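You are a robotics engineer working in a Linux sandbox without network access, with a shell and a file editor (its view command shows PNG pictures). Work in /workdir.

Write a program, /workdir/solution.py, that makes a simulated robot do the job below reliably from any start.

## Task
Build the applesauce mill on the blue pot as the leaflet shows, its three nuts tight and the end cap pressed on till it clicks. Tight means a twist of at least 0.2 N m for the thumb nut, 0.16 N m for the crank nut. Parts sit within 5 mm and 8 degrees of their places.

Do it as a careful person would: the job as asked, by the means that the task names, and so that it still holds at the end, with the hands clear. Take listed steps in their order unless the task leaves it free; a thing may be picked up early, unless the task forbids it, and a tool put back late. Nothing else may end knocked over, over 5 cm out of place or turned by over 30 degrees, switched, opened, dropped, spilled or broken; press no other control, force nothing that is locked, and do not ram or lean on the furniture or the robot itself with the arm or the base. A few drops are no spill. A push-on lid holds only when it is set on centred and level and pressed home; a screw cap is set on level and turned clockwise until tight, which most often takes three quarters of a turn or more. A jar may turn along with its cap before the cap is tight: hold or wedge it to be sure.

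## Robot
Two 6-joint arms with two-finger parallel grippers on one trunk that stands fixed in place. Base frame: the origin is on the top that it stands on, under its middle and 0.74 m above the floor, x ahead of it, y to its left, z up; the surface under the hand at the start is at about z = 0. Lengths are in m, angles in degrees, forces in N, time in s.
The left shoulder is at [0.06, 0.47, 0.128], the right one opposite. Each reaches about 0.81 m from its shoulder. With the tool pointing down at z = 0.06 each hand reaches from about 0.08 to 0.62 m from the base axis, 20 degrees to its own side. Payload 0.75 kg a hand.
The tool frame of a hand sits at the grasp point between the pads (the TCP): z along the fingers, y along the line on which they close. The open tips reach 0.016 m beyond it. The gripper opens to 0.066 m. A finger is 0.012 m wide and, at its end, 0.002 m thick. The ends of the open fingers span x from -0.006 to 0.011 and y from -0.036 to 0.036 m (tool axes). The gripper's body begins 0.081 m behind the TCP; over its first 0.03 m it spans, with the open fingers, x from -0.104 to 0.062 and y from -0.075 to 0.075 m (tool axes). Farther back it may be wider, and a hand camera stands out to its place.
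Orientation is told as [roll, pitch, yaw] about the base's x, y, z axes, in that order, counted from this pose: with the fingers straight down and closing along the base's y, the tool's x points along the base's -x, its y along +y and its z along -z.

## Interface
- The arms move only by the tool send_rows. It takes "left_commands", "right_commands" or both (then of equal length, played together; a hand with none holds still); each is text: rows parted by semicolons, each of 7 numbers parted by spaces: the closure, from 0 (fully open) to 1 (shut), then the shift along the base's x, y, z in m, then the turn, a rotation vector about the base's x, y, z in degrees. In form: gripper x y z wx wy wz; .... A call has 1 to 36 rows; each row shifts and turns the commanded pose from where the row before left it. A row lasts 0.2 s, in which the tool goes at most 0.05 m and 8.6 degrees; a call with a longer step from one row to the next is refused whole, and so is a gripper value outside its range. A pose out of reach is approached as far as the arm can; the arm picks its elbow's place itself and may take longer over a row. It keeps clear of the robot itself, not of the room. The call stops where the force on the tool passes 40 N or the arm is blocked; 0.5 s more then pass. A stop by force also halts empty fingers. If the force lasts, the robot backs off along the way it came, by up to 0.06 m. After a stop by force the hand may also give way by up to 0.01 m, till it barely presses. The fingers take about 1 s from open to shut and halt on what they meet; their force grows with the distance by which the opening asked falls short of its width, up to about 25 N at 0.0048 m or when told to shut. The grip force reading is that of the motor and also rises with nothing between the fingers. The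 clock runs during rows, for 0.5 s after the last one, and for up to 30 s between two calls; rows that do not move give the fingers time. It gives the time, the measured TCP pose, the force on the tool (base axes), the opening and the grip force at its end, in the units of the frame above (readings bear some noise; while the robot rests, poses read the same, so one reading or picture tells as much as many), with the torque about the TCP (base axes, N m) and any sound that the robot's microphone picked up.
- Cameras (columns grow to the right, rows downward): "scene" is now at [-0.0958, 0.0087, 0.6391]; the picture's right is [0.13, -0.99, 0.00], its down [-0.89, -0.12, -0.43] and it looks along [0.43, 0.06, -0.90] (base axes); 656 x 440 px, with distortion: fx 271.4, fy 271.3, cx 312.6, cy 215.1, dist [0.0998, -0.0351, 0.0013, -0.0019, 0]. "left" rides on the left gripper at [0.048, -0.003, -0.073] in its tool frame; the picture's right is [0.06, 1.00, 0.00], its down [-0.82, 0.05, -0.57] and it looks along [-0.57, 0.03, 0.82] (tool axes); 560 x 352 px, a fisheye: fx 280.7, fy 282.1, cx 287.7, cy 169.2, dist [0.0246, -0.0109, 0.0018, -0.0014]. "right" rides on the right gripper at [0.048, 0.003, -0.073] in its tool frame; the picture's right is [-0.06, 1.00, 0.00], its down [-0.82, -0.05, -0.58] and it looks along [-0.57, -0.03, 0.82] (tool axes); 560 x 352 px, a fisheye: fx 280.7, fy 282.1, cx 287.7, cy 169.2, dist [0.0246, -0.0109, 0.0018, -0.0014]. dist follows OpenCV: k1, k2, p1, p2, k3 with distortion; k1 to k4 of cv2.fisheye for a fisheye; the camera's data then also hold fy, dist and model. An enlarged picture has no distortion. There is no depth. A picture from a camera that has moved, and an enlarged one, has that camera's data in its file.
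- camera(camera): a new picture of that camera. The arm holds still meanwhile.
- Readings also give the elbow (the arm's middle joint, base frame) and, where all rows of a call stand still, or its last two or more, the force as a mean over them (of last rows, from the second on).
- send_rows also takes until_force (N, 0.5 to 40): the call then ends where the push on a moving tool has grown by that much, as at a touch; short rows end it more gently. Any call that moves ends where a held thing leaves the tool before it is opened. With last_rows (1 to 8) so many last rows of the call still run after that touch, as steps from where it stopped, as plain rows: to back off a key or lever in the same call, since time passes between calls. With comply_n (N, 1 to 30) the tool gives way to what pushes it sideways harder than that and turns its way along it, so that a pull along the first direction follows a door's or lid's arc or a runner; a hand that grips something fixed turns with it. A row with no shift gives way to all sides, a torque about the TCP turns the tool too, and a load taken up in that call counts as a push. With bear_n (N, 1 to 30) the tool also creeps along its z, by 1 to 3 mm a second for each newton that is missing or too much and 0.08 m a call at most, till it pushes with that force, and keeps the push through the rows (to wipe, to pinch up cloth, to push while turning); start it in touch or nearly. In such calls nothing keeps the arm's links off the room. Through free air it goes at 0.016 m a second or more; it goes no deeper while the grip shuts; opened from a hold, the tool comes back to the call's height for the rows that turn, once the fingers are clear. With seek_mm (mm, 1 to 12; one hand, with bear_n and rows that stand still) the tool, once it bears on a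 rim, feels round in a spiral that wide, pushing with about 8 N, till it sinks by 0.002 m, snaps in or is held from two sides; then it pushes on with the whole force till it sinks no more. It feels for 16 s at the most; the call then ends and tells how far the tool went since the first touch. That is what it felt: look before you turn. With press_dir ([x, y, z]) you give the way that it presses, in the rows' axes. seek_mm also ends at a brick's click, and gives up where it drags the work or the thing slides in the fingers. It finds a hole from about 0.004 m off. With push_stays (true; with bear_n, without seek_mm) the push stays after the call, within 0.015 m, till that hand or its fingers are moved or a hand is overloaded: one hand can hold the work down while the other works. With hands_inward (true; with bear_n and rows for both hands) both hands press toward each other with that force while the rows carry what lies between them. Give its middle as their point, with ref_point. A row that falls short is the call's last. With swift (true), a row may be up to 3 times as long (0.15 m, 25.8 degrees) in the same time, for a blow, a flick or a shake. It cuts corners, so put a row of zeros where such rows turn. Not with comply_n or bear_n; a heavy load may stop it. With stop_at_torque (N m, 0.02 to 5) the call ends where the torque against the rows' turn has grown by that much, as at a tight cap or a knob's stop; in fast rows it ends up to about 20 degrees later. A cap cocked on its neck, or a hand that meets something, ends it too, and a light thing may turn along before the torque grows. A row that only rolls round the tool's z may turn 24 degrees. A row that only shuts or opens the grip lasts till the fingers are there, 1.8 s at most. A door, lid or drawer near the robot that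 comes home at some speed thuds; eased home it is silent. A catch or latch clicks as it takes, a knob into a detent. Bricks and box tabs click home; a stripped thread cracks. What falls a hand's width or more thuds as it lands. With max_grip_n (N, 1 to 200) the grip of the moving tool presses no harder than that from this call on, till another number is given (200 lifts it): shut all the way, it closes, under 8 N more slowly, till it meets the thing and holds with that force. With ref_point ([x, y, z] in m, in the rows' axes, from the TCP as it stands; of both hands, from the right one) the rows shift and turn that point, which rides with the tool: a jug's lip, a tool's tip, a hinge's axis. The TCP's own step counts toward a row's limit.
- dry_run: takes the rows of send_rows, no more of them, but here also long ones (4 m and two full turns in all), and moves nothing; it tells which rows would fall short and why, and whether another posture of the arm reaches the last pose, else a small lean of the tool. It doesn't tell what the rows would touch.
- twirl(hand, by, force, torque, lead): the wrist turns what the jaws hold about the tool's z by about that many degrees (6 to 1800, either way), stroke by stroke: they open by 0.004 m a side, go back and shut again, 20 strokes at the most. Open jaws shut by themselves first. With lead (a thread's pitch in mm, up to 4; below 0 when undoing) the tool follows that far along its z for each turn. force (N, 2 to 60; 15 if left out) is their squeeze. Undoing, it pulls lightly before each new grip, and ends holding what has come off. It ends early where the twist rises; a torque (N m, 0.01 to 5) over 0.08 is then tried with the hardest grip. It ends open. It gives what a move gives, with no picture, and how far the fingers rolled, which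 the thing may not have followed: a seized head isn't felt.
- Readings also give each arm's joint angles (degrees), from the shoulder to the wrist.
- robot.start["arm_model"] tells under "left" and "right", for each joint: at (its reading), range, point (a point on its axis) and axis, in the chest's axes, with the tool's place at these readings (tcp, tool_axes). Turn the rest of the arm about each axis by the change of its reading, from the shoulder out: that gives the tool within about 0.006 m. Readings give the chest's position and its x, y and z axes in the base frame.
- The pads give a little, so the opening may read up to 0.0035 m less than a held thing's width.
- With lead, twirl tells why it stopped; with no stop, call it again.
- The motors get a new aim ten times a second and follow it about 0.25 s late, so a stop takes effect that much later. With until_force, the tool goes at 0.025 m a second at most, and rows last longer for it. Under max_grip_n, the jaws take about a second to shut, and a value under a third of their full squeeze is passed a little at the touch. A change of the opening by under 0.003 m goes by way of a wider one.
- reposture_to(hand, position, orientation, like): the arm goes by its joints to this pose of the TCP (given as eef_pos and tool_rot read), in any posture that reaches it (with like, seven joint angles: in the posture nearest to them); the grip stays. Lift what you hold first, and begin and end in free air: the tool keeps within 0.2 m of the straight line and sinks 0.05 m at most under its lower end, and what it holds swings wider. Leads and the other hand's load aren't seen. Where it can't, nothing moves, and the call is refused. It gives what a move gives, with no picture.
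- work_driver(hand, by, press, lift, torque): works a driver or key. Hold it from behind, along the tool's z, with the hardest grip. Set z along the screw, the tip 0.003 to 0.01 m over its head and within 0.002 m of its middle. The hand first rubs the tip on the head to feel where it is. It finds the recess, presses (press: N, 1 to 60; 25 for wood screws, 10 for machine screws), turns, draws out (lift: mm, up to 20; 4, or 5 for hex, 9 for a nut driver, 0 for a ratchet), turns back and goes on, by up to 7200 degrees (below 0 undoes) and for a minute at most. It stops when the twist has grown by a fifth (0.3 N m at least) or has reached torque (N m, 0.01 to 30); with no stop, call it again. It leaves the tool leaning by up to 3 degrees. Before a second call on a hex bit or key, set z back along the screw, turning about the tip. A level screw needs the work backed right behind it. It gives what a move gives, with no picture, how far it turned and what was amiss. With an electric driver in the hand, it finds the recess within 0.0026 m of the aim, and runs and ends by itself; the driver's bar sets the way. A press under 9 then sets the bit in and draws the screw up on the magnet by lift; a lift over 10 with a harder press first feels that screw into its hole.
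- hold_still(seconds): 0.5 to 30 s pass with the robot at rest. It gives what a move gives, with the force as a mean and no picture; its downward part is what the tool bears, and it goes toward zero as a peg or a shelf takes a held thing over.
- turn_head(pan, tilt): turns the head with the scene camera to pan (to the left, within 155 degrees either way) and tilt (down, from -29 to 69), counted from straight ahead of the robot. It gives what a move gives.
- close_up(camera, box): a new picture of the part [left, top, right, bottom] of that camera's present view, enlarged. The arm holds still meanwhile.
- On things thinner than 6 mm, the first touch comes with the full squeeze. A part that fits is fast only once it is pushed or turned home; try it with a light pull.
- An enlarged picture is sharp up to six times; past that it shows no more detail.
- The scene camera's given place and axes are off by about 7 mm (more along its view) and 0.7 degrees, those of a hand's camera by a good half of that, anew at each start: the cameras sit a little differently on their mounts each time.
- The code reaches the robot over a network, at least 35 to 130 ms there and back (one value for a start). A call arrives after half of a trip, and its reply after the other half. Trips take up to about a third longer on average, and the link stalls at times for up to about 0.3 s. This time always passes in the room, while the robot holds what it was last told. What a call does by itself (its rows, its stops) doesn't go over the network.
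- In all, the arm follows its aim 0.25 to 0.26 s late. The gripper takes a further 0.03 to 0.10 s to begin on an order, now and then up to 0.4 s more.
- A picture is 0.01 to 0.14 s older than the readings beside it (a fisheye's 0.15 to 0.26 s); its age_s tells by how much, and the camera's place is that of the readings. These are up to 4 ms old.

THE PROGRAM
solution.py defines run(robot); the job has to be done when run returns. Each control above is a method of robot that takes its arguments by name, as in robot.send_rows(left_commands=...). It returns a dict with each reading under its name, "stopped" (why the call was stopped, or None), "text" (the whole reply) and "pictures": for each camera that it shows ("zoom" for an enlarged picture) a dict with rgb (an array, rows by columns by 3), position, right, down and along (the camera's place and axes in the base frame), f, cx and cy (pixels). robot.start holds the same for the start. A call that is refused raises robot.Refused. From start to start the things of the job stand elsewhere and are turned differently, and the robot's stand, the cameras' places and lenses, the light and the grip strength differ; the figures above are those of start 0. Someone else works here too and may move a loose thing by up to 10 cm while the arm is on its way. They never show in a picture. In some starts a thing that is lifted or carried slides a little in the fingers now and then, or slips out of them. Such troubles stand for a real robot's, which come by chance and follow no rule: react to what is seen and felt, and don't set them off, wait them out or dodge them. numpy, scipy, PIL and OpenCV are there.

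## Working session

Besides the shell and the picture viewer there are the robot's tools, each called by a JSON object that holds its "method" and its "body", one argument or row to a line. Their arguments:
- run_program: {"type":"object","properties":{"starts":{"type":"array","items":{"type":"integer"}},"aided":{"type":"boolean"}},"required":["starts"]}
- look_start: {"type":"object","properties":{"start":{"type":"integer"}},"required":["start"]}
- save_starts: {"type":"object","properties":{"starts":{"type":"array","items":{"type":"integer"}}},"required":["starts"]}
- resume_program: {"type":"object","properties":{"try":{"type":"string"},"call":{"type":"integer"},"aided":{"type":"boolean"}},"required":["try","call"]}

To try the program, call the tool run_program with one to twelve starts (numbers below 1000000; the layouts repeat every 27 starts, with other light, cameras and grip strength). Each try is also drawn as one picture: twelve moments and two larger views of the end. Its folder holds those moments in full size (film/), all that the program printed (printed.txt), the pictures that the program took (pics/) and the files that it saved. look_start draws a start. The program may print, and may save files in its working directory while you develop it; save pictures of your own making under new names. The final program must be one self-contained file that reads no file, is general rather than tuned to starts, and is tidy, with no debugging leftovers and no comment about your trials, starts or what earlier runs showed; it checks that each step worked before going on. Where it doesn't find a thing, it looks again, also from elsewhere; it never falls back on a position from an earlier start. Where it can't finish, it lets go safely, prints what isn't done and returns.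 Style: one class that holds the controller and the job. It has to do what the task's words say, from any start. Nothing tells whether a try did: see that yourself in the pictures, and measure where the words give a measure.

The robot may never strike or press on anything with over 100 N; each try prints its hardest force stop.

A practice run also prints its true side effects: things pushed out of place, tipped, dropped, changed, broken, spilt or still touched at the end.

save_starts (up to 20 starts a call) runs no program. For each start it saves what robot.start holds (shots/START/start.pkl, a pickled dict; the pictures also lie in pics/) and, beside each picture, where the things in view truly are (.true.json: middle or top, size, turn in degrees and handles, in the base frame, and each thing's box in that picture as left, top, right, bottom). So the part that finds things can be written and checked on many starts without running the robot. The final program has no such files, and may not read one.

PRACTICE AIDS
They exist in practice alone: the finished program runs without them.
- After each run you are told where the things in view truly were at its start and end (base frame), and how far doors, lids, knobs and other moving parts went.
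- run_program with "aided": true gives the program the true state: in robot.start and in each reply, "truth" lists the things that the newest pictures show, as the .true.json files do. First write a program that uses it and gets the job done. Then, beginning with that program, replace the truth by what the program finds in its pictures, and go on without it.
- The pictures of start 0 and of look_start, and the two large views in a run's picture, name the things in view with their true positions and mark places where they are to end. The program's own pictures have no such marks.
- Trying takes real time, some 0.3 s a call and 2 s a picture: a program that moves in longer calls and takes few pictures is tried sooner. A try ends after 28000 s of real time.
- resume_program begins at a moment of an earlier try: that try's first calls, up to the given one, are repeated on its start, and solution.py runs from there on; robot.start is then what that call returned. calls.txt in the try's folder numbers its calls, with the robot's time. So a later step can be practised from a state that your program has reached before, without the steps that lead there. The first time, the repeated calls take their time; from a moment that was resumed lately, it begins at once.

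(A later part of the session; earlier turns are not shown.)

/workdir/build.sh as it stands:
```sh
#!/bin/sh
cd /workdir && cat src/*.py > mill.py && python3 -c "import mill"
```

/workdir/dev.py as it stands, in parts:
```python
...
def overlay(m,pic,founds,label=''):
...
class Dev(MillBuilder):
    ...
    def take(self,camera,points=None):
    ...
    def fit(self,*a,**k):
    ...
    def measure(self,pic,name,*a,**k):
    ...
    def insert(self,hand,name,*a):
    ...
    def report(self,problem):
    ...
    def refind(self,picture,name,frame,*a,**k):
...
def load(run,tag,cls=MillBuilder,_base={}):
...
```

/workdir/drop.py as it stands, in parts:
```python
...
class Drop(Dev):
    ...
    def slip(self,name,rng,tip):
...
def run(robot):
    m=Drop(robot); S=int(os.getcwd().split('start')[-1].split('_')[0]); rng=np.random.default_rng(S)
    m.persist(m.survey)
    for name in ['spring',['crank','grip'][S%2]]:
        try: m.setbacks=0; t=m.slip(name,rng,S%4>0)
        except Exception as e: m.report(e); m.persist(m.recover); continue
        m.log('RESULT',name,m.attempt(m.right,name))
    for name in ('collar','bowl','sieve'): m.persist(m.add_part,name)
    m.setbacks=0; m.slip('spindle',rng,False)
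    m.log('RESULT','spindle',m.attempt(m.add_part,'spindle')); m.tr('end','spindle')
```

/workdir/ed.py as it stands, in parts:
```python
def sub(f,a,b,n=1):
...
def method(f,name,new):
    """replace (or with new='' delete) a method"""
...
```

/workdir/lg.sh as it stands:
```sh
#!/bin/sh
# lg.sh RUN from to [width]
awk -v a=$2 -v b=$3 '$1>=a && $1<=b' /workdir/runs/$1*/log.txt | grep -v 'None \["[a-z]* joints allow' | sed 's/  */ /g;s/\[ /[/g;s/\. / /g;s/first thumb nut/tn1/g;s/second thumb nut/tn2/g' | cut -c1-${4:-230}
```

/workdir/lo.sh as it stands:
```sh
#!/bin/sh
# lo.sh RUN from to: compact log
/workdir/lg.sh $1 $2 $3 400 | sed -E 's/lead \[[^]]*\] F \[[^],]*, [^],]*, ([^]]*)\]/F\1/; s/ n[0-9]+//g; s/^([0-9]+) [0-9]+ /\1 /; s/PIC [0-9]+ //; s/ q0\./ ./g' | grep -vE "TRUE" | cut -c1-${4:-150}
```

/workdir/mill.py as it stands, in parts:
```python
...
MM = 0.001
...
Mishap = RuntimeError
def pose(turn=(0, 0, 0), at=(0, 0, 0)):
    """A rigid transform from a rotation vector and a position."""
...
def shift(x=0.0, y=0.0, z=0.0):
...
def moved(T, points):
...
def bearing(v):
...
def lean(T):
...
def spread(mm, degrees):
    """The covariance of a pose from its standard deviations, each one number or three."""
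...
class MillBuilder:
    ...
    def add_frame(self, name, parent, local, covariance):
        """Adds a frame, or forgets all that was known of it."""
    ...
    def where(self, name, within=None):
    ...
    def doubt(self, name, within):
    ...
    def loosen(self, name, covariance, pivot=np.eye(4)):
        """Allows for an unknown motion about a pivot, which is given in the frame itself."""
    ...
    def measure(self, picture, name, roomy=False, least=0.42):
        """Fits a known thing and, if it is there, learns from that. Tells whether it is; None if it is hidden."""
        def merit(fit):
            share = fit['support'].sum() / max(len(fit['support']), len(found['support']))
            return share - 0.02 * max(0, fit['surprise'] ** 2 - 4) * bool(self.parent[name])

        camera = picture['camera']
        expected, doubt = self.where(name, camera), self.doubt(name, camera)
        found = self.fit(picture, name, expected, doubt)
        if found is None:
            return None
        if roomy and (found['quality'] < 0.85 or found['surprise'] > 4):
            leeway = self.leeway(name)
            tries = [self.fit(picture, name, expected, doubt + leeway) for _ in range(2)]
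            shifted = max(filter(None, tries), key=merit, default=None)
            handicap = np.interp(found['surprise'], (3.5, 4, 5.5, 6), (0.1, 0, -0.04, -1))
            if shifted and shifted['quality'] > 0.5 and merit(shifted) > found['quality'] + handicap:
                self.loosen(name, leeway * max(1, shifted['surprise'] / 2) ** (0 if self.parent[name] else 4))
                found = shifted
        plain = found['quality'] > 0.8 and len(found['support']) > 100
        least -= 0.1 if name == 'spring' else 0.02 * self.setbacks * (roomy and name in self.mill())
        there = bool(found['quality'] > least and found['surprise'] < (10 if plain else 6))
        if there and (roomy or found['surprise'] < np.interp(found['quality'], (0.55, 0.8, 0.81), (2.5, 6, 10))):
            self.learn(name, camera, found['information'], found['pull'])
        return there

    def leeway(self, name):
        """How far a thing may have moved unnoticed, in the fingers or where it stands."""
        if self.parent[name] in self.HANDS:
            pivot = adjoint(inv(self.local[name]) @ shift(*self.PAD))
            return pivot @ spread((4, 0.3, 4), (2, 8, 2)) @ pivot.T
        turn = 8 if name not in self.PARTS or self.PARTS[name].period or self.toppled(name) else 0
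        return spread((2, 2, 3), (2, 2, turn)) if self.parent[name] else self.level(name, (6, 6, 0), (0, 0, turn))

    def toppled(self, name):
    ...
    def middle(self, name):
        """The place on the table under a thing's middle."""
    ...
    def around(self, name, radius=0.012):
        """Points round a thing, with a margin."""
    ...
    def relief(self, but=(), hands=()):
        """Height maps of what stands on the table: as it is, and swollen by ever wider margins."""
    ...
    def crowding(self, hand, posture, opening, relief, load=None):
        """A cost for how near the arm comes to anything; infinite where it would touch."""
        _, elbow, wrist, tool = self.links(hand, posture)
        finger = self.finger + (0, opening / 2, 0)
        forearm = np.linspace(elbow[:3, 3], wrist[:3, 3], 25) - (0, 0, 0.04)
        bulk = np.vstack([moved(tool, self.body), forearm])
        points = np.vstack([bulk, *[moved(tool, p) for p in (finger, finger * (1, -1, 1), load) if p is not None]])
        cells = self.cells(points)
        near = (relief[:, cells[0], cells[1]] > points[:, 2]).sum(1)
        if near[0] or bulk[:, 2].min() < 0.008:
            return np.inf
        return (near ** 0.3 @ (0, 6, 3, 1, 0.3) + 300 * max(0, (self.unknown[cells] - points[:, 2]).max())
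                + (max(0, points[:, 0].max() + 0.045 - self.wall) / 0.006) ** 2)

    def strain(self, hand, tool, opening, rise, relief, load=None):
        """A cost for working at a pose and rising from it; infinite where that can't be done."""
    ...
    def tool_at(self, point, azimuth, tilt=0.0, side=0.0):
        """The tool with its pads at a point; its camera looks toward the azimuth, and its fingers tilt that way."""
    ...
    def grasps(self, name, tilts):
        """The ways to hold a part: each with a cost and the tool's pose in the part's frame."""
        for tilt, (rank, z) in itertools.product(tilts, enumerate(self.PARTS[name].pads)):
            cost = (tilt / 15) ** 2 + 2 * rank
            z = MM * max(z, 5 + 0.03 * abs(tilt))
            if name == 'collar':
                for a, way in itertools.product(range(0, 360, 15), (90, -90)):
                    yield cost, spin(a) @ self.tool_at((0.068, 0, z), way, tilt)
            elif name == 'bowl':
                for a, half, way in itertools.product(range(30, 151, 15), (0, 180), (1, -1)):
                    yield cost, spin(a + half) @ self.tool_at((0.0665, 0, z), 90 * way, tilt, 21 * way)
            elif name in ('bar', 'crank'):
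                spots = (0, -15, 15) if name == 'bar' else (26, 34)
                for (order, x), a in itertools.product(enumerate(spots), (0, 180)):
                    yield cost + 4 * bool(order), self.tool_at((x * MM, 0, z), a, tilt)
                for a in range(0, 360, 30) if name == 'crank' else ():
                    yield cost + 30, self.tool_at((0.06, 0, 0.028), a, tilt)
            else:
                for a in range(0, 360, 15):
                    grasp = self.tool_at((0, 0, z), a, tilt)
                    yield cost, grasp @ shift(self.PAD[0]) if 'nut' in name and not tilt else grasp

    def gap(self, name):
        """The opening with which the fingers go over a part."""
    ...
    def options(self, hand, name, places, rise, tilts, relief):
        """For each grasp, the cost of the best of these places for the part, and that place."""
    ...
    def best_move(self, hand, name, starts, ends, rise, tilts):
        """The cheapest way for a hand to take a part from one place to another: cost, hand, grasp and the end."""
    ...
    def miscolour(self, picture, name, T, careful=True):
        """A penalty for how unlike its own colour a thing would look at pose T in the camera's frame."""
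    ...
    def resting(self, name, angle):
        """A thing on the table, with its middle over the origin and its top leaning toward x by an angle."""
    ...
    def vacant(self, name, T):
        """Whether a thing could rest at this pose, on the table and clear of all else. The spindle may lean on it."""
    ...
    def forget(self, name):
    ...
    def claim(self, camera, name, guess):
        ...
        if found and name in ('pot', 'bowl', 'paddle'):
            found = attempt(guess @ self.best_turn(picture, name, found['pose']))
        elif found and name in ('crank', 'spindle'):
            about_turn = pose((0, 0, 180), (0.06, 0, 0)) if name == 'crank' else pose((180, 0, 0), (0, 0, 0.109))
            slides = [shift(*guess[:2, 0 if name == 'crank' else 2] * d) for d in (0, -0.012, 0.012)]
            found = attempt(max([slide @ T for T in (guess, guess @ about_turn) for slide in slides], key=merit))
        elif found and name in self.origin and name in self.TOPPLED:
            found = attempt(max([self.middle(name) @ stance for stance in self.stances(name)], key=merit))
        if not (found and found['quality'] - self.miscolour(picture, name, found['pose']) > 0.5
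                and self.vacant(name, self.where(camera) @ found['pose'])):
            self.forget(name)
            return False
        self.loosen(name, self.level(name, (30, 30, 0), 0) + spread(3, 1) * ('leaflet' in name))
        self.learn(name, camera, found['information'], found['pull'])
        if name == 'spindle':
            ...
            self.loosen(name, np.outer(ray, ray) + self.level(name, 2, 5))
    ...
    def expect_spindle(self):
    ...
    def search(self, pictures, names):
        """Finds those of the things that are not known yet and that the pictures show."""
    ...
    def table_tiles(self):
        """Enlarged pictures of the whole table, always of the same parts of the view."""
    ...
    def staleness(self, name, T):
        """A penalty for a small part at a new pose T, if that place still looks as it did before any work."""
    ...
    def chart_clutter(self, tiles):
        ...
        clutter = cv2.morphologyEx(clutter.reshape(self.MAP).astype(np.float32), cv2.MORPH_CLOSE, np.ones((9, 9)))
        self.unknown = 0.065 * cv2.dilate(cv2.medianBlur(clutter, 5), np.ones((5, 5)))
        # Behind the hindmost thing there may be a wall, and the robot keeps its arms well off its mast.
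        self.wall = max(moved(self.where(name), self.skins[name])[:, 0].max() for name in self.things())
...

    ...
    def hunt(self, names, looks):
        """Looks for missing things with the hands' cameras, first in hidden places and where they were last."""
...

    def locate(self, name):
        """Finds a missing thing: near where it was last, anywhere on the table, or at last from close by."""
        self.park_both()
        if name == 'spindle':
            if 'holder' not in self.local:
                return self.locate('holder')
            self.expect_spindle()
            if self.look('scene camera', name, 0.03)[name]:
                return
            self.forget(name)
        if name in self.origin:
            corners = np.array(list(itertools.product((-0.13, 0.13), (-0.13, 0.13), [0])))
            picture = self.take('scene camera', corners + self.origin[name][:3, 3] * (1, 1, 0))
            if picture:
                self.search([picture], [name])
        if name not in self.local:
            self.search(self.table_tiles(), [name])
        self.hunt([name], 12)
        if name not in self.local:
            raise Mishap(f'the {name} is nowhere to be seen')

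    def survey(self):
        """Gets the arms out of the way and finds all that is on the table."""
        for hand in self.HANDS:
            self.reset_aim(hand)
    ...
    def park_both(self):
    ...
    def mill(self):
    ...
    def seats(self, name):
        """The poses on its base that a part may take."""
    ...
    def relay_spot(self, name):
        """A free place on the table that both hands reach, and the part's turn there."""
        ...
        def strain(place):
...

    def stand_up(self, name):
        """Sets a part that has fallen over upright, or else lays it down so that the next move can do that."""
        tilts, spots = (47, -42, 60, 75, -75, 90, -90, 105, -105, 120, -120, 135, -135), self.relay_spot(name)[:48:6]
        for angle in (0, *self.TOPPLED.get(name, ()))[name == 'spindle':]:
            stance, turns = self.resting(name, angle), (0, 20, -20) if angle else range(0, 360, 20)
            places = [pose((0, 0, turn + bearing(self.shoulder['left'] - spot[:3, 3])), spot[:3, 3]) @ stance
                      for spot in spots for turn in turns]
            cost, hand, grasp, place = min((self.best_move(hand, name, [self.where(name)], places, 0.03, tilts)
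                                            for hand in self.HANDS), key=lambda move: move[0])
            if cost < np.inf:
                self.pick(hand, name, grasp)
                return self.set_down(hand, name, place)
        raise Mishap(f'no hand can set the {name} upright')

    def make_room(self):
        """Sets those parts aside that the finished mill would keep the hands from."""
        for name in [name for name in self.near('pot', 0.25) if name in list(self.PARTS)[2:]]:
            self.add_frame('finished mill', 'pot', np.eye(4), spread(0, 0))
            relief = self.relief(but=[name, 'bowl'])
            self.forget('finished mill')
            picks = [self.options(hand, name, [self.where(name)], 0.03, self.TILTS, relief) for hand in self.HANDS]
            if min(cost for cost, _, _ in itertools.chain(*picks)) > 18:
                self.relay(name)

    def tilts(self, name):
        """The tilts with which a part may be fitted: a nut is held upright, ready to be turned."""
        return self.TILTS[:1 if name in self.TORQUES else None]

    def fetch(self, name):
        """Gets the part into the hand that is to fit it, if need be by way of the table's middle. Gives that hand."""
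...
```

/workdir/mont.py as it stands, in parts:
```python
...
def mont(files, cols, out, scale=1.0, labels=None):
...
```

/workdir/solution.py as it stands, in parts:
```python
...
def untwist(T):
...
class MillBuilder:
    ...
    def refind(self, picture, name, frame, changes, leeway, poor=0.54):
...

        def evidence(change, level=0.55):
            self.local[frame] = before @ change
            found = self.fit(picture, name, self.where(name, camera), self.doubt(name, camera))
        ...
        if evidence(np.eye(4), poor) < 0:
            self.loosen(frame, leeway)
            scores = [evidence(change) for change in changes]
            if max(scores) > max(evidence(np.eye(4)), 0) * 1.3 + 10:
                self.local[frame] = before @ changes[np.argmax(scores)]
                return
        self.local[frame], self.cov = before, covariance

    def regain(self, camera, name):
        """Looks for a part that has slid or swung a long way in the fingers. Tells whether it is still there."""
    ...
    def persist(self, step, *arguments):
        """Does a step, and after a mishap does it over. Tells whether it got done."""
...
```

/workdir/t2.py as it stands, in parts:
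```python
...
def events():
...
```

View /workdir/v/a.jpg

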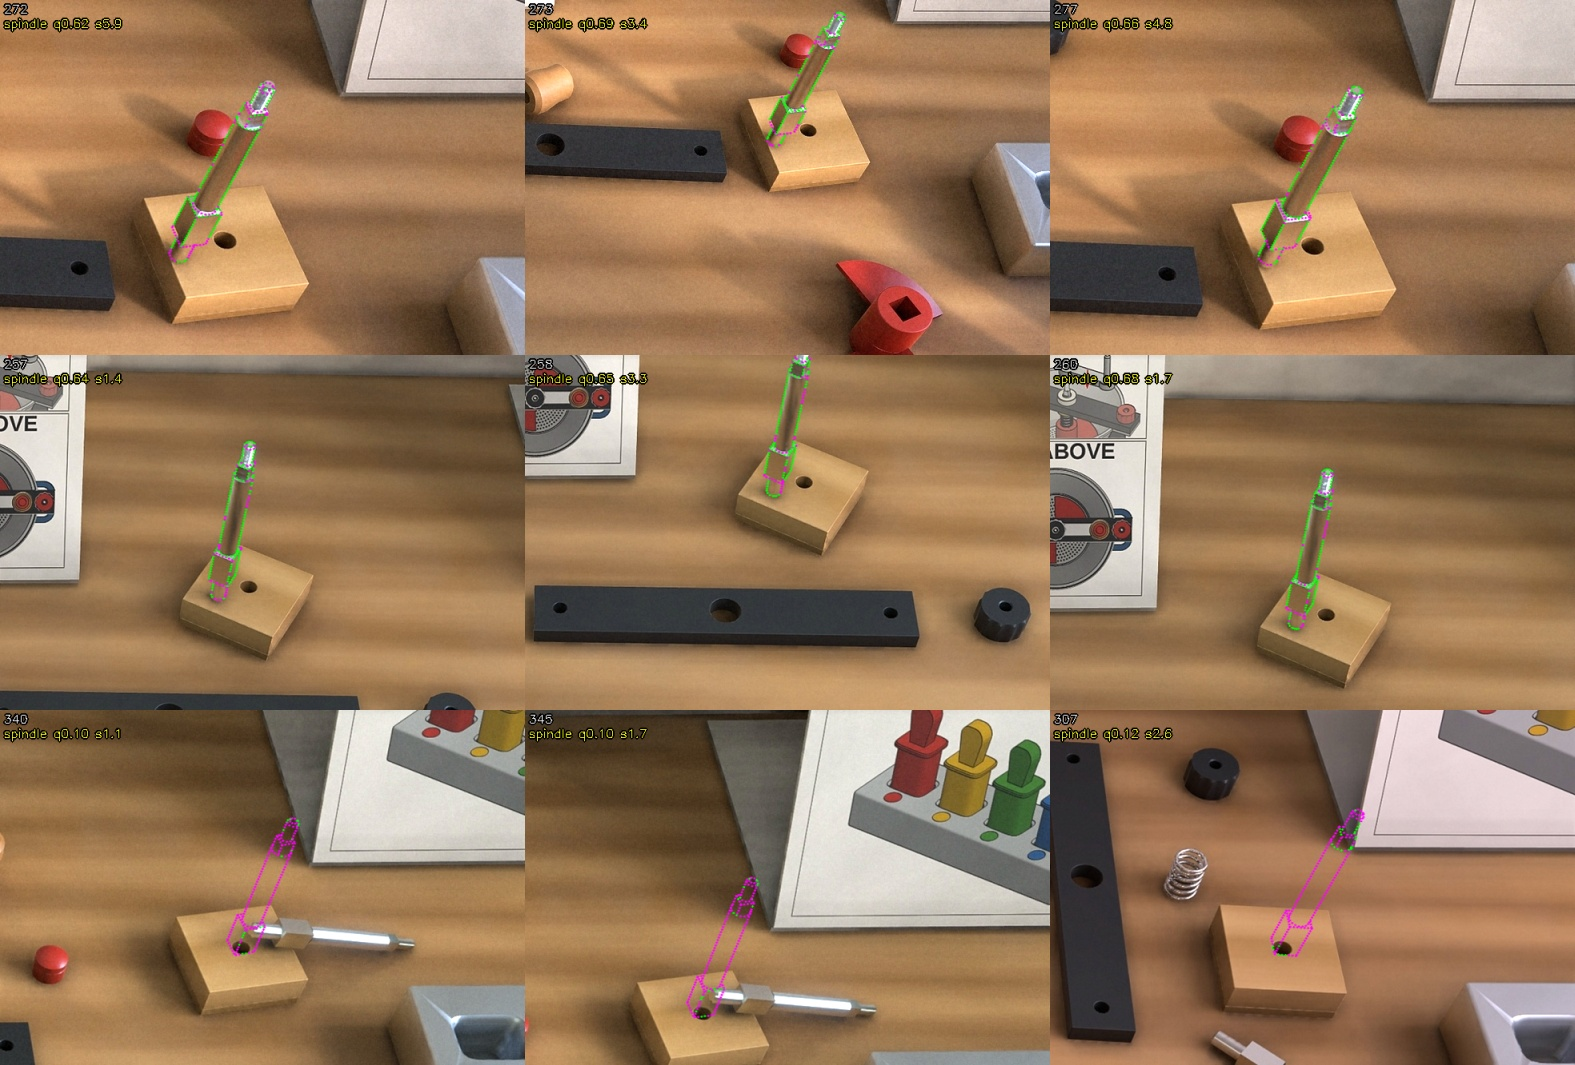

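```bash
cd /workdir; python3 - <<'E'
from ed import *
method('50','locate','''
    def locate(self, name):
        """Finds a missing thing: near where it was last, anywhere on the table, or at last from close by."""
        if name == 'spindle' and 'holder' not in self.local:
            return self.locate('holder')
        self.park_both()
        tiles = self.table_tiles()
        if name == 'spindle':
            self.expect_spindle()
            picture = self.take('scene camera', self.around(name, 0.04))
            on_top = [shift(x, y, 0.015) for x, y in itertools.product(np.arange(-0.024, 0.025, 0.008), repeat=2)]
            self.refind(picture, name, name, on_top, spread((3, 3, 0), (0, 0, 15)))
            if not self.measure(picture, name, roomy=True):
                self.forget(name)
        if name in self.origin and name not in self.local:
            corners = np.array(list(itertools.product((-0.13, 0.13), (-0.13, 0.13), [0])))
            picture = self.take('scene camera', corners + self.origin[name][:3, 3] * (1, 1, 0))
            if picture:
                self.search([picture], [name])
        self.search(tiles, [name])
        self.hunt([name], 12)
        if name not in self.local:
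            raise Mishap(f'the {name} is nowhere to be seen')
''')
sub('50',"""        self.unknown = 0.065 * cv2.dilate(cv2.medianBlur(clutter, 5), np.ones((5, 5)))
""","""        clutter = cv2.dilate(cv2.medianBlur(clutter, 5), np.ones((5, 5))).astype(np.uint8)
        self.unknown = np.minimum(0.02 * cv2.distanceTransform(clutter, cv2.DIST_L2, 5), 0.08)
""")
sub('40',"""+ 300 * max(0, (self.unknown""","""+ 700 * max(0, (self.unknown""")
sub('40',"""            cost = (tilt / 15) ** 2 + 2 * rank
""","""            cost = ((abs(tilt) - 90 * self.toppled(name)) / 15) ** 2 + 2 * rank
""")
E
./build.sh; ./lo.sh 044_start336 320 594 150 | grep -E "PICK|MISH"; ./lo.sh 044_start338 303 360 150 | grep -E "PICK|MISH|LINE"; ./lo.sh 044_start341 340 390 150 | grep -E "PICK|MISH|LINE"; cat > /tmp/q.py <<'E'
import sys; sys.path.insert(0,'/workdir')
from dev import *
for run,tag in (('044_start336','mishap_399'),('044_start340','mishap_442'),('044_start340','mishap_525')):
    m=load(run,tag); name='spindle'; relief=m.relief(but=[name]); print(run,m.middle(name)[:2,3],bearing(m.where(name)[:,2]))
    ends=[m.where('sieve')@s for s in m.seats(name)]
    for h in m.HANDS:
      for tilt in (15,22,30,37,45,60,-15,-30,-40,-50):
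        a=m.options(h,name,[m.where(name)],.03,[tilt],relief); b=m.options(h,name,ends,.028,[tilt],relief)
        print(h,tilt,'pick %.0f put %.0f %.0f'%(min(x[0] for x in a),min(x[0] for x in b[:24]),min(x[0] for x in b[24:])),end=' | ')
      print()
E
OMP_NUM_THREADS=1 python3 /tmp/q.py
```

```text
323 PICK spindle right tilt 75
344 PICK spindle left tilt 75
365 PICK spindle left tilt 75
383 PICK spindle left tilt 75
399 MISHAP RuntimeError('no hand can bring the spindle to the mill')
422 PICK spindle left tilt 75
438 PICK spindle left tilt 75
455 PICK spindle left tilt 75
472 PICK spindle left tilt 75
488 MISHAP RuntimeError('no hand can bring the spindle to the mill')
509 PICK spindle left tilt 75
525 PICK spindle left tilt 75
542 PICK spindle left tilt 75
558 PICK spindle left tilt 75
576 MISHAP RuntimeError('no hand can bring the spindle to the mill')
306 PICK spindle right tilt 75
324 PICK spindle left tilt 40
343 LINE spindle 16
354 PICK spindle right tilt 40
371 LINE spindle 16
044_start336 [ 0.12 -0.07] 76.7169155852803
left 15 pick inf put 25 27 | left 22 pick inf put 21 23 | left 30 pick inf put 16 18 | left 37 pick inf put 13 15 | left 45 pick inf put 13 13 | left 60 pick inf put 13 12 | left -15 pick inf put 26 29 | left -30 pick inf put 19 20 | left -40 pick inf put 15 16 | left -50 pick inf put 13 13 | 
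right 15 pick inf put 26 28 | right 22 pick inf put 21 23 | right 30 pick inf put 17 18 | right 37 pick inf put 14 15 | right 45 pick inf put 12 13 | right 60 pick inf put 12 11 | right -15 pick inf put 29 32 | right -30 pick inf put 19 21 | right -40 pick inf put 15 16 | right -50 pick inf put 13 13 | 
044_start340 [ 0.12 -0.08] 96.75236691766584
left 15 pick inf put 25 27 | left 22 pick inf put 21 23 | left 30 pick inf put 16 18 | left 37 pick inf put 13 15 | left 45 pick inf put 13 14 | left 60 pick inf put 13 12 | left -15 pick inf put 26 28 | left -30 pick inf put 18 21 | left -40 pick inf put 15 16 | left -50 pick inf put 13 13 | 
right 15 pick inf put 25 27 | right 22 pick inf put 21 23 | right 30 pick inf put 17 18 | right 37 pick inf put 13 15 | right 45 pick inf put 11 12 | right 60 pick inf put 12 11 | right -15 pick inf put 29 31 | right -30 pick inf put 19 21 | right -40 pick inf put 15 16 | right -50 pick inf put 13 13 | 
044_start340 [ 0.12 -0.08] 96.77796505927279
left 15 pick inf put 25 27 | left 22 pick inf put 21 23 | left 30 pick inf put 16 18 | left 37 pick inf put 13 15 | left 45 pick inf put 13 14 | left 60 pick inf put 13 12 | left -15 pick inf put 26 28 | left -30 pick inf put 18 21 | left -40 pick inf put 15 16 | left -50 pick inf put 13 13 | 
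right 15 pick inf put 25 27 | right 22 pick inf put 21 23 | right 30 pick inf put 16 18 | right 37 pick inf put 13 15 | right 45 pick inf put 11 12 | right 60 pick inf put 13 11 | right -15 pick inf put 29 31 | right -30 pick inf put 19 21 | right -40 pick inf put 16 16 | right -50 pick inf put 13 13 | 
```

```bash
cd /workdir; python3 - <<'E'
from ed import *
method('60','stand_up','''
    def stand_up(self, name):
        """Sets a part that has fallen over upright, or first lays it down where a slanted hand has more room."""
        def hindrance(place):
            tool = self.tool_at(moved(place, (0, 0, self.PARTS[name].pads[0] * MM)), bearing(-place[:, 2]), 45)
            return min(self.strain(hand, tool, self.gap(name), 0.03, relief) for hand in self.HANDS)

        tilts = (47, -42, 60, 75, -75, 90, -90, 105, -105, 120, -120, 135, -135)
        spots = [pose((0, 0, turn), spot[:3, 3]) for spot in self.relay_spot(name)[:90:9] for turn in range(0, 360, 20)]
        relief, moves = self.relief(but=[name]), []
        for angle in (0, *self.TOPPLED.get(name, ()))[name == 'spindle':]:
            places = spots @ self.resting(name, angle)
            if angle:
                places = sorted(places, key=hindrance)[:30]
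                places = [place for place in places if self.vacant(name, place)] or places
            cost, hand, grasp, place = min((self.best_move(hand, name, [self.where(name)], places, 0.03, tilts)
                                            for hand in self.HANDS), key=lambda move: move[0])
            if cost < np.inf:
                moves.append((cost + (hindrance(place) + 20 if angle else 0), hand, grasp, place))
                if angle or cost < 35:
                    break
        if not moves:
            raise Mishap(f'no hand can set the {name} upright')
        _, hand, grasp, place = min(moves, key=lambda move: move[0])
        self.pick(hand, name, grasp)
        self.set_down(hand, name, place)
''')
sub('20',"""        least -= 0.1 if name == 'spring' else 0.02 * self.setbacks * (roomy and name in self.mill())
""","""        least -= self.vagueness(name) or 0.02 * self.setbacks * (roomy and name in self.mill())
""")
sub('20',"""    def leeway(self, name):
""","""    def vagueness(self, name):
        \"\"\"How much worse the spring fits than a solid thing, the more so when its coils are seen from the side.\"\"\"
        return 0.1 * (1 + self.toppled(name)) * (name == 'spring')

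    def leeway(self, name):
""")
sub('50',"""        if not (found and found['quality'] - self.miscolour(picture, name, found['pose']) > 0.5
                and self.vacant(name, self.where(camera) @ found['pose'])):
""","""        least = min(0.5, 0.6 - self.vagueness(name)) + self.staleness(name, guess)
        if not (found and found['quality'] - self.miscolour(picture, name, found['pose']) > least
                and self.vacant(name, self.where(camera) @ found['pose'])):
""")
E
./build.sh; cat > /tmp/q.py <<'E'
import sys; sys.path.insert(0,'/workdir')
from t2 import *
class P(MillBuilder):
    def clears_base(self,*a): return True
    def pick(self,hand,name,grasp):
        print('    pick',hand,'tilt %.0f'%(180-lean(grasp)),'strain %.0f'%self.strain(hand,self.where(name)@grasp,self.gap(name),.03,self.relief(but=[name])),end='')
    def set_down(self,hand,name,place):
        self.add_frame(name,None,place,spread(1,1)); print(' ->',self.middle(name)[:2,3],'lean %.0f to %.0f'%(lean(place),bearing(place[:,2])),end=';')
for run,n,name,c,yaw,tilt,tn in list(events())[int(sys.argv[1])::2]:
    if tilt in (0,180,6): continue
    m=load(run,n,P); s=load(run,'before_collar'); m.unknown=s.unknown; 
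    mask=((s.unknown>0)&(s.unknown<.1)).astype(np.uint8); m.unknown=np.maximum(np.minimum(0.02*cv2.distanceTransform(mask,cv2.DIST_L2,5),.08),s.unknown*(s.unknown>.1))
    for a in (90,-90):
        m.add_frame(name,None,pose((0,0,yaw+a),(*c[:2],0))@m.resting(name,92 if name=='crank' else tilt),spread(1,1)); m.setbacks=1; t=time.time()
        print(run[-3:],name,c,end='')
        try: m.fetch(name) if name=='spindle' else [m.stand_up(name) for i in range(3) if m.toppled(name)]
        except Mishap as e: print(' FAIL',e,end='')
        print(' %.0fs'%(time.time()-t))
E
OMP_NUM_THREADS=1 python3 /tmp/q.py 0 > /tmp/a1.txt & OMP_NUM_THREADS=1 python3 /tmp/q.py 1; wait; cat /tmp/a1.txt
```

```text
336 spring [0.333, -0.287, 0.008]    pick right tilt 90 strain 1 -> [ 0.14 -0.08] lean 90 to -120;    pick right tilt 47 strain 8 -> [ 0.08 -0.06] lean 0 to 0; 6s
336 spring [0.333, -0.287, 0.008]    pick right tilt 75 strain 1 -> [ 0.17 -0.08] lean 90 to 120;    pick right tilt 47 strain 9 -> [ 0.08 -0.06] lean 0 to 0; 6s
336 spindle [0.47, -0.37, 0.005]    pick right tilt 105 strain 27 -> [0.1  0.12] lean 90 to 120;    pick left tilt 60 strain 6 1s
336 spindle [0.47, -0.37, 0.005] FAIL no hand can set the spindle upright 2s
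337 grip [0.431, -0.162, 0.012] FAIL no hand can set the grip upright 1s
337 grip [0.431, -0.162, 0.012]    pick right tilt 60 strain 49 -> [ 0.18 -0.05] lean 0 to 0; 3s
338 spring [0.41, -0.356, 0.008]    pick right tilt 105 strain 10 -> [0.17 0.03] lean 90 to -60;    pick right tilt 42 strain 5 -> [ 0.2 -0. ] lean 0 to 0; 6s
338 spring [0.41, -0.356, 0.008]    pick right tilt 75 strain 20 -> [0.12 0.01] lean 90 to 60;    pick left tilt 47 strain 6 -> [0.1  0.09] lean 0 to 0; 6s
338 spindle [0.381, -0.196, 0.005]    pick right tilt 60 strain 14 0s
338 spindle [0.381, -0.196, 0.005]    pick right tilt 90 strain 2 -> [ 0.17 -0.06] lean 90 to -80;    pick right tilt 60 strain 5 1s
339 grip [0.491, -0.116, 0.012]    pick right tilt 120 strain 32 -> [0.2  0.03] lean 84 to -40;    pick left tilt 60 strain 1 -> [ 0.11 -0.06] lean 0 to 0; 7s
339 grip [0.491, -0.116, 0.012] FAIL no hand can set the grip upright 1s
340 spring [0.418, -0.378, 0.008]    pick right tilt 90 strain 6 -> [ 0.12 -0.06] lean 90 to -120;    pick right tilt 47 strain 6 -> [ 0.08 -0.11] lean 0 to 0; 7s
340 spring [0.418, -0.378, 0.008]    pick right tilt 90 strain 7 -> [ 0.12 -0.06] lean 90 to -120;    pick right tilt 47 strain 6 -> [ 0.08 -0.11] lean 0 to 0; 6s
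340 spindle [0.43, -0.197, 0.005]    pick right tilt 60 strain 8 0s
340 spindle [0.43, -0.197, 0.005] FAIL no hand can set the spindle upright 2s
341 grip [0.513, -0.073, 0.012]    pick right tilt 60 strain 7 -> [0.1  0.04] lean 0 to 0; 2s
341 grip [0.513, -0.073, 0.012]    pick right tilt 105 strain 10 -> [ 0.18 -0.05] lean 84 to 120;    pick right tilt 60 strain 2 -> [0.1  0.04] lean 0 to 0; 6s
342 spring [0.407, -0.275, 0.008]    pick right tilt 75 strain 27 -> [ 0.12 -0.03] lean 90 to 60;    pick left tilt 47 strain 4 -> [0.14 0.06] lean 0 to 0; 7s
342 spring [0.407, -0.275, 0.008]    pick right tilt 105 strain 27 -> [0.14 0.06] lean 90 to -20;    pick left tilt 42 strain 7 -> [0.17 0.1 ] lean 0 to 0; 7s
342 spindle [0.472, -0.342, 0.018]    pick right tilt 120 strain 31 -> [ 0.23 -0.05] lean 90 to -60;    pick right tilt 60 strain 3 1s
342 spindle [0.472, -0.342, 0.018]    pick right tilt 90 strain 14 -> [ 0.2  -0.05] lean 90 to 0;    pick right tilt 60 strain 2 1s
343 grip [0.43, -0.27, 0.012]    pick right tilt 60 strain 4 -> [ 0.08 -0.05] lean 0 to 0; 2s
343 grip [0.43, -0.27, 0.012]    pick right tilt 60 strain 5 -> [ 0.08 -0.05] lean 0 to 0; 2s
334 spring [0.281, -0.245, 0.008]    pick right tilt 90 strain 3 -> [0.18 0.04] lean 90 to 160;    pick left tilt 47 strain 7 -> [0.1  0.19] lean 0 to 0; 6s
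334 spring [0.281, -0.245, 0.008]    pick right tilt 90 strain 3 -> [0.18 0.04] lean 90 to 160;    pick left tilt 47 strain 7 -> [0.1  0.19] lean 0 to 0; 6s
335 spring [0.19, -0.361, 0.008]    pick right tilt 90 strain 2 -> [0.2  0.06] lean 90 to -120;    pick left tilt 47 strain 3 -> [0.12 0.04] lean 0 to 0; 6s
335 spring [0.19, -0.361, 0.008]    pick right tilt 90 strain 2 -> [0.15 0.03] lean 90 to 60;    pick left tilt 47 strain 6 -> [0.12 0.04] lean 0 to 0; 6s
337 spring [0.461, -0.416, 0.008]    pick right tilt 90 strain 3 -> [ 0.11 -0.06] lean 90 to -20;    pick left tilt 90 strain 2 -> [ 0.14 -0.06] lean 90 to -140;    pick right tilt 47 strain 5 -> [ 0.08 -0.08] lean 0 to 0; 10s
337 spring [0.461, -0.416, 0.008]    pick right tilt 90 strain 2 -> [ 0.14 -0.06] lean 90 to -140;    pick right tilt 47 strain 5 -> [ 0.08 -0.08] lean 0 to 0; 6s
341 spindle [0.374, -0.337, 0.005]    pick right tilt 60 strain 19 0s
341 spindle [0.374, -0.337, 0.005]    pick right tilt 60 strain 30 0s
342 crank [0.506, -0.105, 0.011]    pick right tilt 60 strain 4 -> [0.15 0.07] lean 0 to 0; 7s
342 crank [0.506, -0.105, 0.011]    pick right tilt 105 strain 8 -> [0.18 0.03] lean 92 to 160;    pick left tilt 90 strain 1 -> [0.18 0.04] lean 92 to 140;    pick left tilt 90 strain 1 -> [0.18 0.04] lean 92 to 140; 36s
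343 spring [0.328, -0.332, 0.008]    pick right tilt 90 strain 42 -> [ 0.14 -0.  ] lean 90 to 60;    pick left tilt 90 strain 2 -> [ 0.14 -0.  ] lean 90 to 60;    pick right tilt 90 strain 2 -> [ 0.14 -0.  ] lean 90 to 60; 12s
343 spring [0.328, -0.332, 0.008]    pick right tilt 42 strain 43 -> [ 0.1  -0.08] lean 0 to 0; 3s
343 spindle [0.476, -0.201, 0.019]    pick right tilt 120 strain 5 -> [ 0.22 -0.05] lean 90 to 140;    pick right tilt 60 strain 3 1s
343 spindle [0.476, -0.201, 0.019]    pick right tilt 60 strain 25 0s
```

```bash
cd /workdir; python3 - <<'E'
from ed import *
sub('60',"""            tool = self.tool_at(moved(place, (0, 0, self.PARTS[name].pads[0] * MM)), bearing(-place[:, 2]), 45)
            return min(self.strain(hand, tool, self.gap(name), 0.03, relief) for hand in self.HANDS)
""","""            level = [tool for tool in place @ slanted if abs(tool[2, 1]) < 0.13]
            return min([99] + [self.strain(h, tool, self.gap(name), 0.03, relief) for h in self.HANDS for tool in level])
""")
sub('60',"""        relief, moves = self.relief(but=[name]), []
""","""        relief, slanted, moves = self.relief(but=[name]), [grasp for _, grasp in self.grasps(name, tilts[:2])], []
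""")
sub('60',"""            if cost < np.inf:
                moves.append((cost + (hindrance(place) + 20 if angle else 0), hand, grasp, place))
                if angle or cost < 35:
                    break
""","""            if cost < np.inf and not (moves and hindrance(place) > hindrance(self.where(name)) - 5):
                moves.append((cost + (hindrance(place) + 20 if angle else 0), hand, grasp, place))
            if cost < (np.inf if angle else 35):
                break
""")
E
./build.sh; awk 'length>120' mill.py; OMP_NUM_THREADS=1 python3 /tmp/q.py 0 > /tmp/a1.txt & OMP_NUM_THREADS=1 python3 /tmp/q.py 1; wait; cat /tmp/a1.txt
```

```text
            return min([99] + [self.strain(h, tool, self.gap(name), 0.03, relief) for h in self.HANDS for tool in level])
336 spring [0.333, -0.287, 0.008]    pick right tilt 90 strain 1 -> [ 0.14 -0.08] lean 90 to -120;    pick right tilt 47 strain 8 -> [ 0.08 -0.06] lean 0 to 0; 7s
336 spring [0.333, -0.287, 0.008]    pick right tilt 75 strain 1 -> [ 0.17 -0.08] lean 90 to 120;    pick right tilt 47 strain 9 -> [ 0.08 -0.06] lean 0 to 0; 7s
336 spindle [0.47, -0.37, 0.005]    pick right tilt 105 strain 27 -> [0.1  0.12] lean 90 to 120;    pick left tilt 60 strain 6 2s
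336 spindle [0.47, -0.37, 0.005] FAIL no hand can set the spindle upright 3s
337 grip [0.431, -0.162, 0.012] FAIL no hand can set the grip upright 1s
337 grip [0.431, -0.162, 0.012]    pick right tilt 60 strain 49 -> [ 0.18 -0.05] lean 0 to 0; 3s
338 spring [0.41, -0.356, 0.008]    pick right tilt 105 strain 10 -> [0.17 0.03] lean 90 to -60;    pick right tilt 42 strain 5 -> [ 0.2 -0. ] lean 0 to 0; 7s
338 spring [0.41, -0.356, 0.008]    pick right tilt 75 strain 20 -> [ 0.2  -0.03] lean 90 to 120;    pick right tilt 47 strain 3 -> [0.1  0.09] lean 0 to 0; 6s
338 spindle [0.381, -0.196, 0.005]    pick right tilt 60 strain 14 0s
338 spindle [0.381, -0.196, 0.005]    pick right tilt 90 strain 2 -> [ 0.17 -0.06] lean 90 to -80;    pick right tilt 60 strain 5 2s
339 grip [0.491, -0.116, 0.012]    pick right tilt 120 strain 32 -> [ 0.18 -0.02] lean 84 to 140;    pick right tilt 60 strain 2 -> [ 0.11 -0.06] lean 0 to 0; 7s
339 grip [0.491, -0.116, 0.012] FAIL no hand can set the grip upright 1s
340 spring [0.418, -0.378, 0.008]    pick right tilt 90 strain 6 -> [ 0.12 -0.06] lean 90 to -80;    pick right tilt 47 strain 9 -> [ 0.08 -0.11] lean 0 to 0; 7s
340 spring [0.418, -0.378, 0.008]    pick right tilt 90 strain 7 -> [ 0.12 -0.06] lean 90 to -80;    pick right tilt 47 strain 9 -> [ 0.08 -0.11] lean 0 to 0; 7s
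340 spindle [0.43, -0.197, 0.005]    pick right tilt 60 strain 8 0s
340 spindle [0.43, -0.197, 0.005] FAIL no hand can set the spindle upright 3s
341 grip [0.513, -0.073, 0.012]    pick right tilt 60 strain 7 -> [0.1  0.04] lean 0 to 0; 2s
341 grip [0.513, -0.073, 0.012]    pick right tilt 105 strain 10 -> [ 0.17 -0.08] lean 84 to 80;    pick right tilt 60 strain 1 -> [0.1  0.04] lean 0 to 0; 6s
342 spring [0.407, -0.275, 0.008]    pick right tilt 75 strain 27 -> [ 0.12 -0.03] lean 90 to 60;    pick left tilt 47 strain 4 -> [0.14 0.06] lean 0 to 0; 6s
342 spring [0.407, -0.275, 0.008]    pick right tilt 105 strain 27 -> [0.17 0.09] lean 90 to 140;    pick left tilt 47 strain 5 -> [0.14 0.06] lean 0 to 0; 6s
342 spindle [0.472, -0.342, 0.018]    pick right tilt 120 strain 31 -> [ 0.23 -0.05] lean 90 to -60;    pick right tilt 60 strain 3 2s
342 spindle [0.472, -0.342, 0.018]    pick right tilt 90 strain 14 -> [ 0.2  -0.05] lean 90 to 0;    pick right tilt 60 strain 2 2s
343 grip [0.43, -0.27, 0.012]    pick right tilt 60 strain 4 -> [ 0.08 -0.05] lean 0 to 0; 2s
343 grip [0.43, -0.27, 0.012]    pick right tilt 60 strain 5 -> [ 0.08 -0.05] lean 0 to 0; 2s
334 spring [0.281, -0.245, 0.008]    pick right tilt 42 strain 9 -> [0.1  0.19] lean 0 to 0; 3s
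334 spring [0.281, -0.245, 0.008]    pick right tilt 90 strain 3 -> [0.18 0.04] lean 90 to 160;    pick left tilt 47 strain 7 -> [0.1  0.19] lean 0 to 0; 6s
335 spring [0.19, -0.361, 0.008]    pick right tilt 90 strain 2 -> [0.17 0.06] lean 90 to -100;    pick left tilt 47 strain 5 -> [0.12 0.04] lean 0 to 0; 7s
335 spring [0.19, -0.361, 0.008]    pick right tilt 90 strain 2 -> [0.14 0.01] lean 90 to 40;    pick left tilt 42 strain 5 -> [0.12 0.1 ] lean 0 to 0; 7s
337 spring [0.461, -0.416, 0.008]    pick right tilt 90 strain 3 -> [ 0.14 -0.09] lean 90 to -20;    pick right tilt 47 strain 7 -> [ 0.08 -0.08] lean 0 to 0; 7s
337 spring [0.461, -0.416, 0.008]    pick right tilt 90 strain 2 -> [ 0.14 -0.06] lean 90 to -140;    pick right tilt 47 strain 5 -> [ 0.08 -0.08] lean 0 to 0; 7s
341 spindle [0.374, -0.337, 0.005]    pick right tilt 60 strain 19 0s
341 spindle [0.374, -0.337, 0.005]    pick right tilt 60 strain 30 0s
342 crank [0.506, -0.105, 0.011]    pick right tilt 60 strain 4 -> [0.15 0.07] lean 0 to 0; 7s
342 crank [0.506, -0.105, 0.011]    pick right tilt 105 strain 8 -> [0.15 0.03] lean 92 to -60;    pick left tilt 60 strain 5 -> [0.22 0.04] lean 0 to 0; 21s
343 spring [0.328, -0.332, 0.008]    pick right tilt 105 strain 40 -> [0.17 0.01] lean 90 to 120;    pick left tilt 47 strain 12 -> [0.26 0.06] lean 0 to 0; 8s
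343 spring [0.328, -0.332, 0.008]    pick right tilt 42 strain 43 -> [ 0.1  -0.08] lean 0 to 0; 3s
343 spindle [0.476, -0.201, 0.019]    pick right tilt 105 strain 11 -> [ 0.22 -0.05] lean 90 to 140;    pick right tilt 60 strain 2 2s
343 spindle [0.476, -0.201, 0.019]    pick right tilt 60 strain 25 0s
```

```bash
cd /workdir; python3 - <<'E'
from ed import *
sub('60',"""            level = [tool for tool in place @ slanted if abs(tool[2, 1]) < 0.13]
            return min([99] + [self.strain(h, tool, self.gap(name), 0.03, relief) for h in self.HANDS for tool in level])
""","""            return min([99] + [self.strain(hand, tool, self.gap(name), 0.03, relief)
                               for hand in self.HANDS for tool in place @ slanted if abs(tool[2, 1]) < 0.13])
""")
E
./build.sh; cat > /tmp/q.py <<'E'
import sys; sys.path.insert(0,'/workdir')
from dev import *
for S in range(334,344)[int(sys.argv[1])::2]:
    run='044_start%d'%S; m=load(run,'before_collar'); old=m.unknown; m.setbacks=0
    mask=((old>0)&(old<.1)).astype(np.uint8); new=np.maximum(np.minimum(0.02*cv2.distanceTransform(mask,cv2.DIST_L2,5),.08),old*(old>.1)); out=[]
    for name in m.PARTS:
        if name not in m.local or m.toppled(name): continue
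        r=[]; relief=m.relief(but=[name])
        for u in (old*3/7,new):
            m.unknown=u; r.append(min(((c,h,g) for h in m.HANDS for c,g,_ in m.options(h,name,[m.where(name)],.03,m.TILTS,relief)),key=lambda x:x[0]))
        if abs(r[0][0]-r[1][0])>.5 or r[1][0]>15: out.append('%s %.0f->%.0f'%(name,r[0][0],r[1][0]))
    print(S,out)
E
OMP_NUM_THREADS=1 python3 /tmp/q.py 0 > /tmp/a1.txt & OMP_NUM_THREADS=1 python3 /tmp/q.py 1; wait; cat /tmp/a1.txt; ./lo.sh 044_start334 208 226 150
```

```text
335 ['bush 1->2']
337 ['second thumb nut 1->1']
339 ['spring 14->8', 'second thumb nut 0->1']
341 []
343 []
334 []
336 []
338 ['crank 34->34']
340 []
342 []
208 mv l 5 err [0.8 1.1 -1.5] F-6.5 op 0.0341 off [-0.2 1.8 0.6 0 -0.2 0.2]
209 left bowl .78 s1.7; sieve .80 s1.9
209 off [-0.02 1.6 2.03 -0.59 -0.03 0.16]
210 mv l 22 err [-0.9 0.1 -0.5] F2.5 op 0.0341 off [-0 1.6 2 -0.6 -0 0.2]
212 scene bowl .72 s2.9; collar .66 s1.5; pot .75 s0.6; sieve* .81 s1.1
212 off [0.43 -0.35 0.3 -0.24 -0.02 0.18]
212 PICK spindle right tilt 0
213 mv r 14 err [2.3 -2.6 -1.8] F-7.4 op 0.066
214 right holder .81 s1.7; spindle .69 s0.5
215 mv r 4 err [-0.6 0.3 2.9] F3.0 op 0.0238
216 right spindle .61 s0.4
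217 mv r 1 err [-1 0 -0.1] F3.3 op 0.0238
218 mv r 5 err [-1 0.5 -0.9] F4.2 op 0.0238
219 mv r 1 err [-2.4 -0.8 -3.1] F-2.7 op 0.0238
220 mv r 1 err [-1.3 -0.5 -3.2] F-2.2 op 0.0238
222 mv r 4 err [-0.3 0.6 -4.3] F-5.9 op 0.009
223 right spindle! .27 s1.9
224 REFIND spindle [-0 -0 0.] 4.2s
224 right spindle! .29 s2.1
225 right spindle! .37 s2.3
```

```bash
cd /workdir; cat > /tmp/q.py <<'E'
import sys; sys.path.insert(0,'/workdir')
from dev import *
from mont import mont
m=load('044_start334',224); p=m.pic; name='spindle'; cam=p['camera']; b=m.local[name]; pads=inv(b)@shift(*m.PAD); ims=[]
m.loosen(name,m.leeway(name)+spread(0,(0,0,15)))
for drop in (0,7,14,21,28,35):
    m.local[name]=b@shift(z=-drop*MM); f=m.fit(p,name,m.where(name,cam),m.doubt(name,cam)); ims.append(overlay(m,p,[(name,f)],str(drop))); print(drop,f and (f['quality'],len(f['support'])))
mont(ims,3,'v/a.jpg',.9)
E
OMP_NUM_THREADS=1 python3 /tmp/q.py
```

```text
0 (np.float32(0.56371945), 240)
7 (np.float32(0.57895875), 240)
14 (np.float32(0.5727285), 238)
21 (np.float32(0.5749378), 238)
28 (np.float32(0.49746147), 230)
35 (np.float32(0.43157938), 228)
```

View /workdir/v/a.jpg

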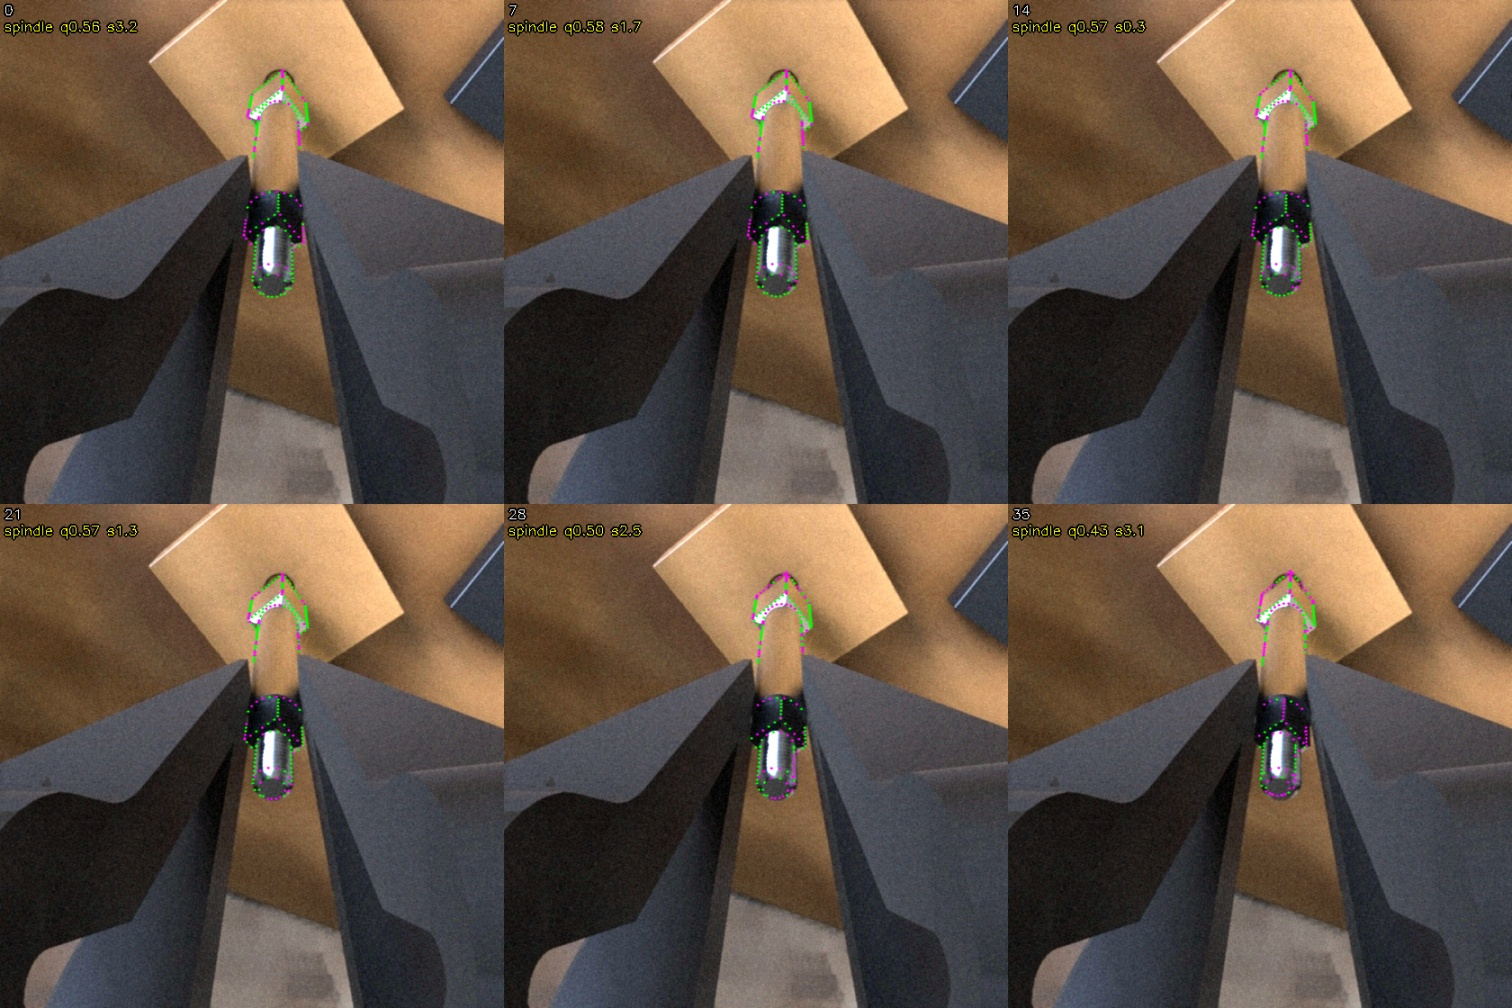

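```bash
cd /workdir; python3 - <<'E'
from ed import *
sub('20',"""        def evidence(change, level=0.55):
""","""        def evidence(change, level=0.5 if name == 'spindle' else 0.55):
""")
sub('20',"""            self.loosen(frame, leeway)
            scores = [evidence(change) for change in changes]
            if max(scores) > max(evidence(np.eye(4)), 0) * 1.3 + 10:
                self.local[frame] = before @ changes[np.argmax(scores)]
                return
""","""            strict = evidence(np.eye(4))
            self.loosen(frame, leeway)
            loose, scores = evidence(np.eye(4)), [evidence(change) for change in changes]
            for change, score, rival in ((changes[np.argmax(scores)], max(scores), loose), (np.eye(4), loose, strict)):
                if score > max(rival, 0) * 1.3 + 10:
                    self.local[frame] = before @ change
                    return
""")
sub('drop.py',"""    m.setbacks=0; m.slip('spindle',rng,False)
""","""    try: m.setbacks=0; m.slip('spindle',rng,False)
    except Exception as e: m.report(e); m.persist(m.recover)
""")
E
./build.sh; cat > /tmp/q.py <<'E'
import sys; sys.path.insert(0,'/workdir')
from dev import *
class P(MillBuilder):
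    def take(self,*a): return self.pic
for i in range(5):
    m=load('044_start334',224,P); m.random=np.random.default_rng(i); b=m.local['spindle']; print(m.regain('right camera','spindle'),untwist(inv(b)@m.local['spindle'])*[1e3,1e3,1e3,57,57,57])
E
OMP_NUM_THREADS=1 python3 /tmp/q.py; cp drop.py solution.py
```

```text
True [  0.22  -0.29 -12.59  -0.97  -1.04   2.93]
True [ -0.    -0.15 -11.11  -1.12  -1.15   2.94]
True [ -0.13  -0.06 -10.51  -1.13  -1.16   2.98]
True [  0.2   -0.28 -12.85  -0.91  -0.96   2.87]
True [  0.17  -0.28 -12.26  -1.07  -1.11   3.  ]
```

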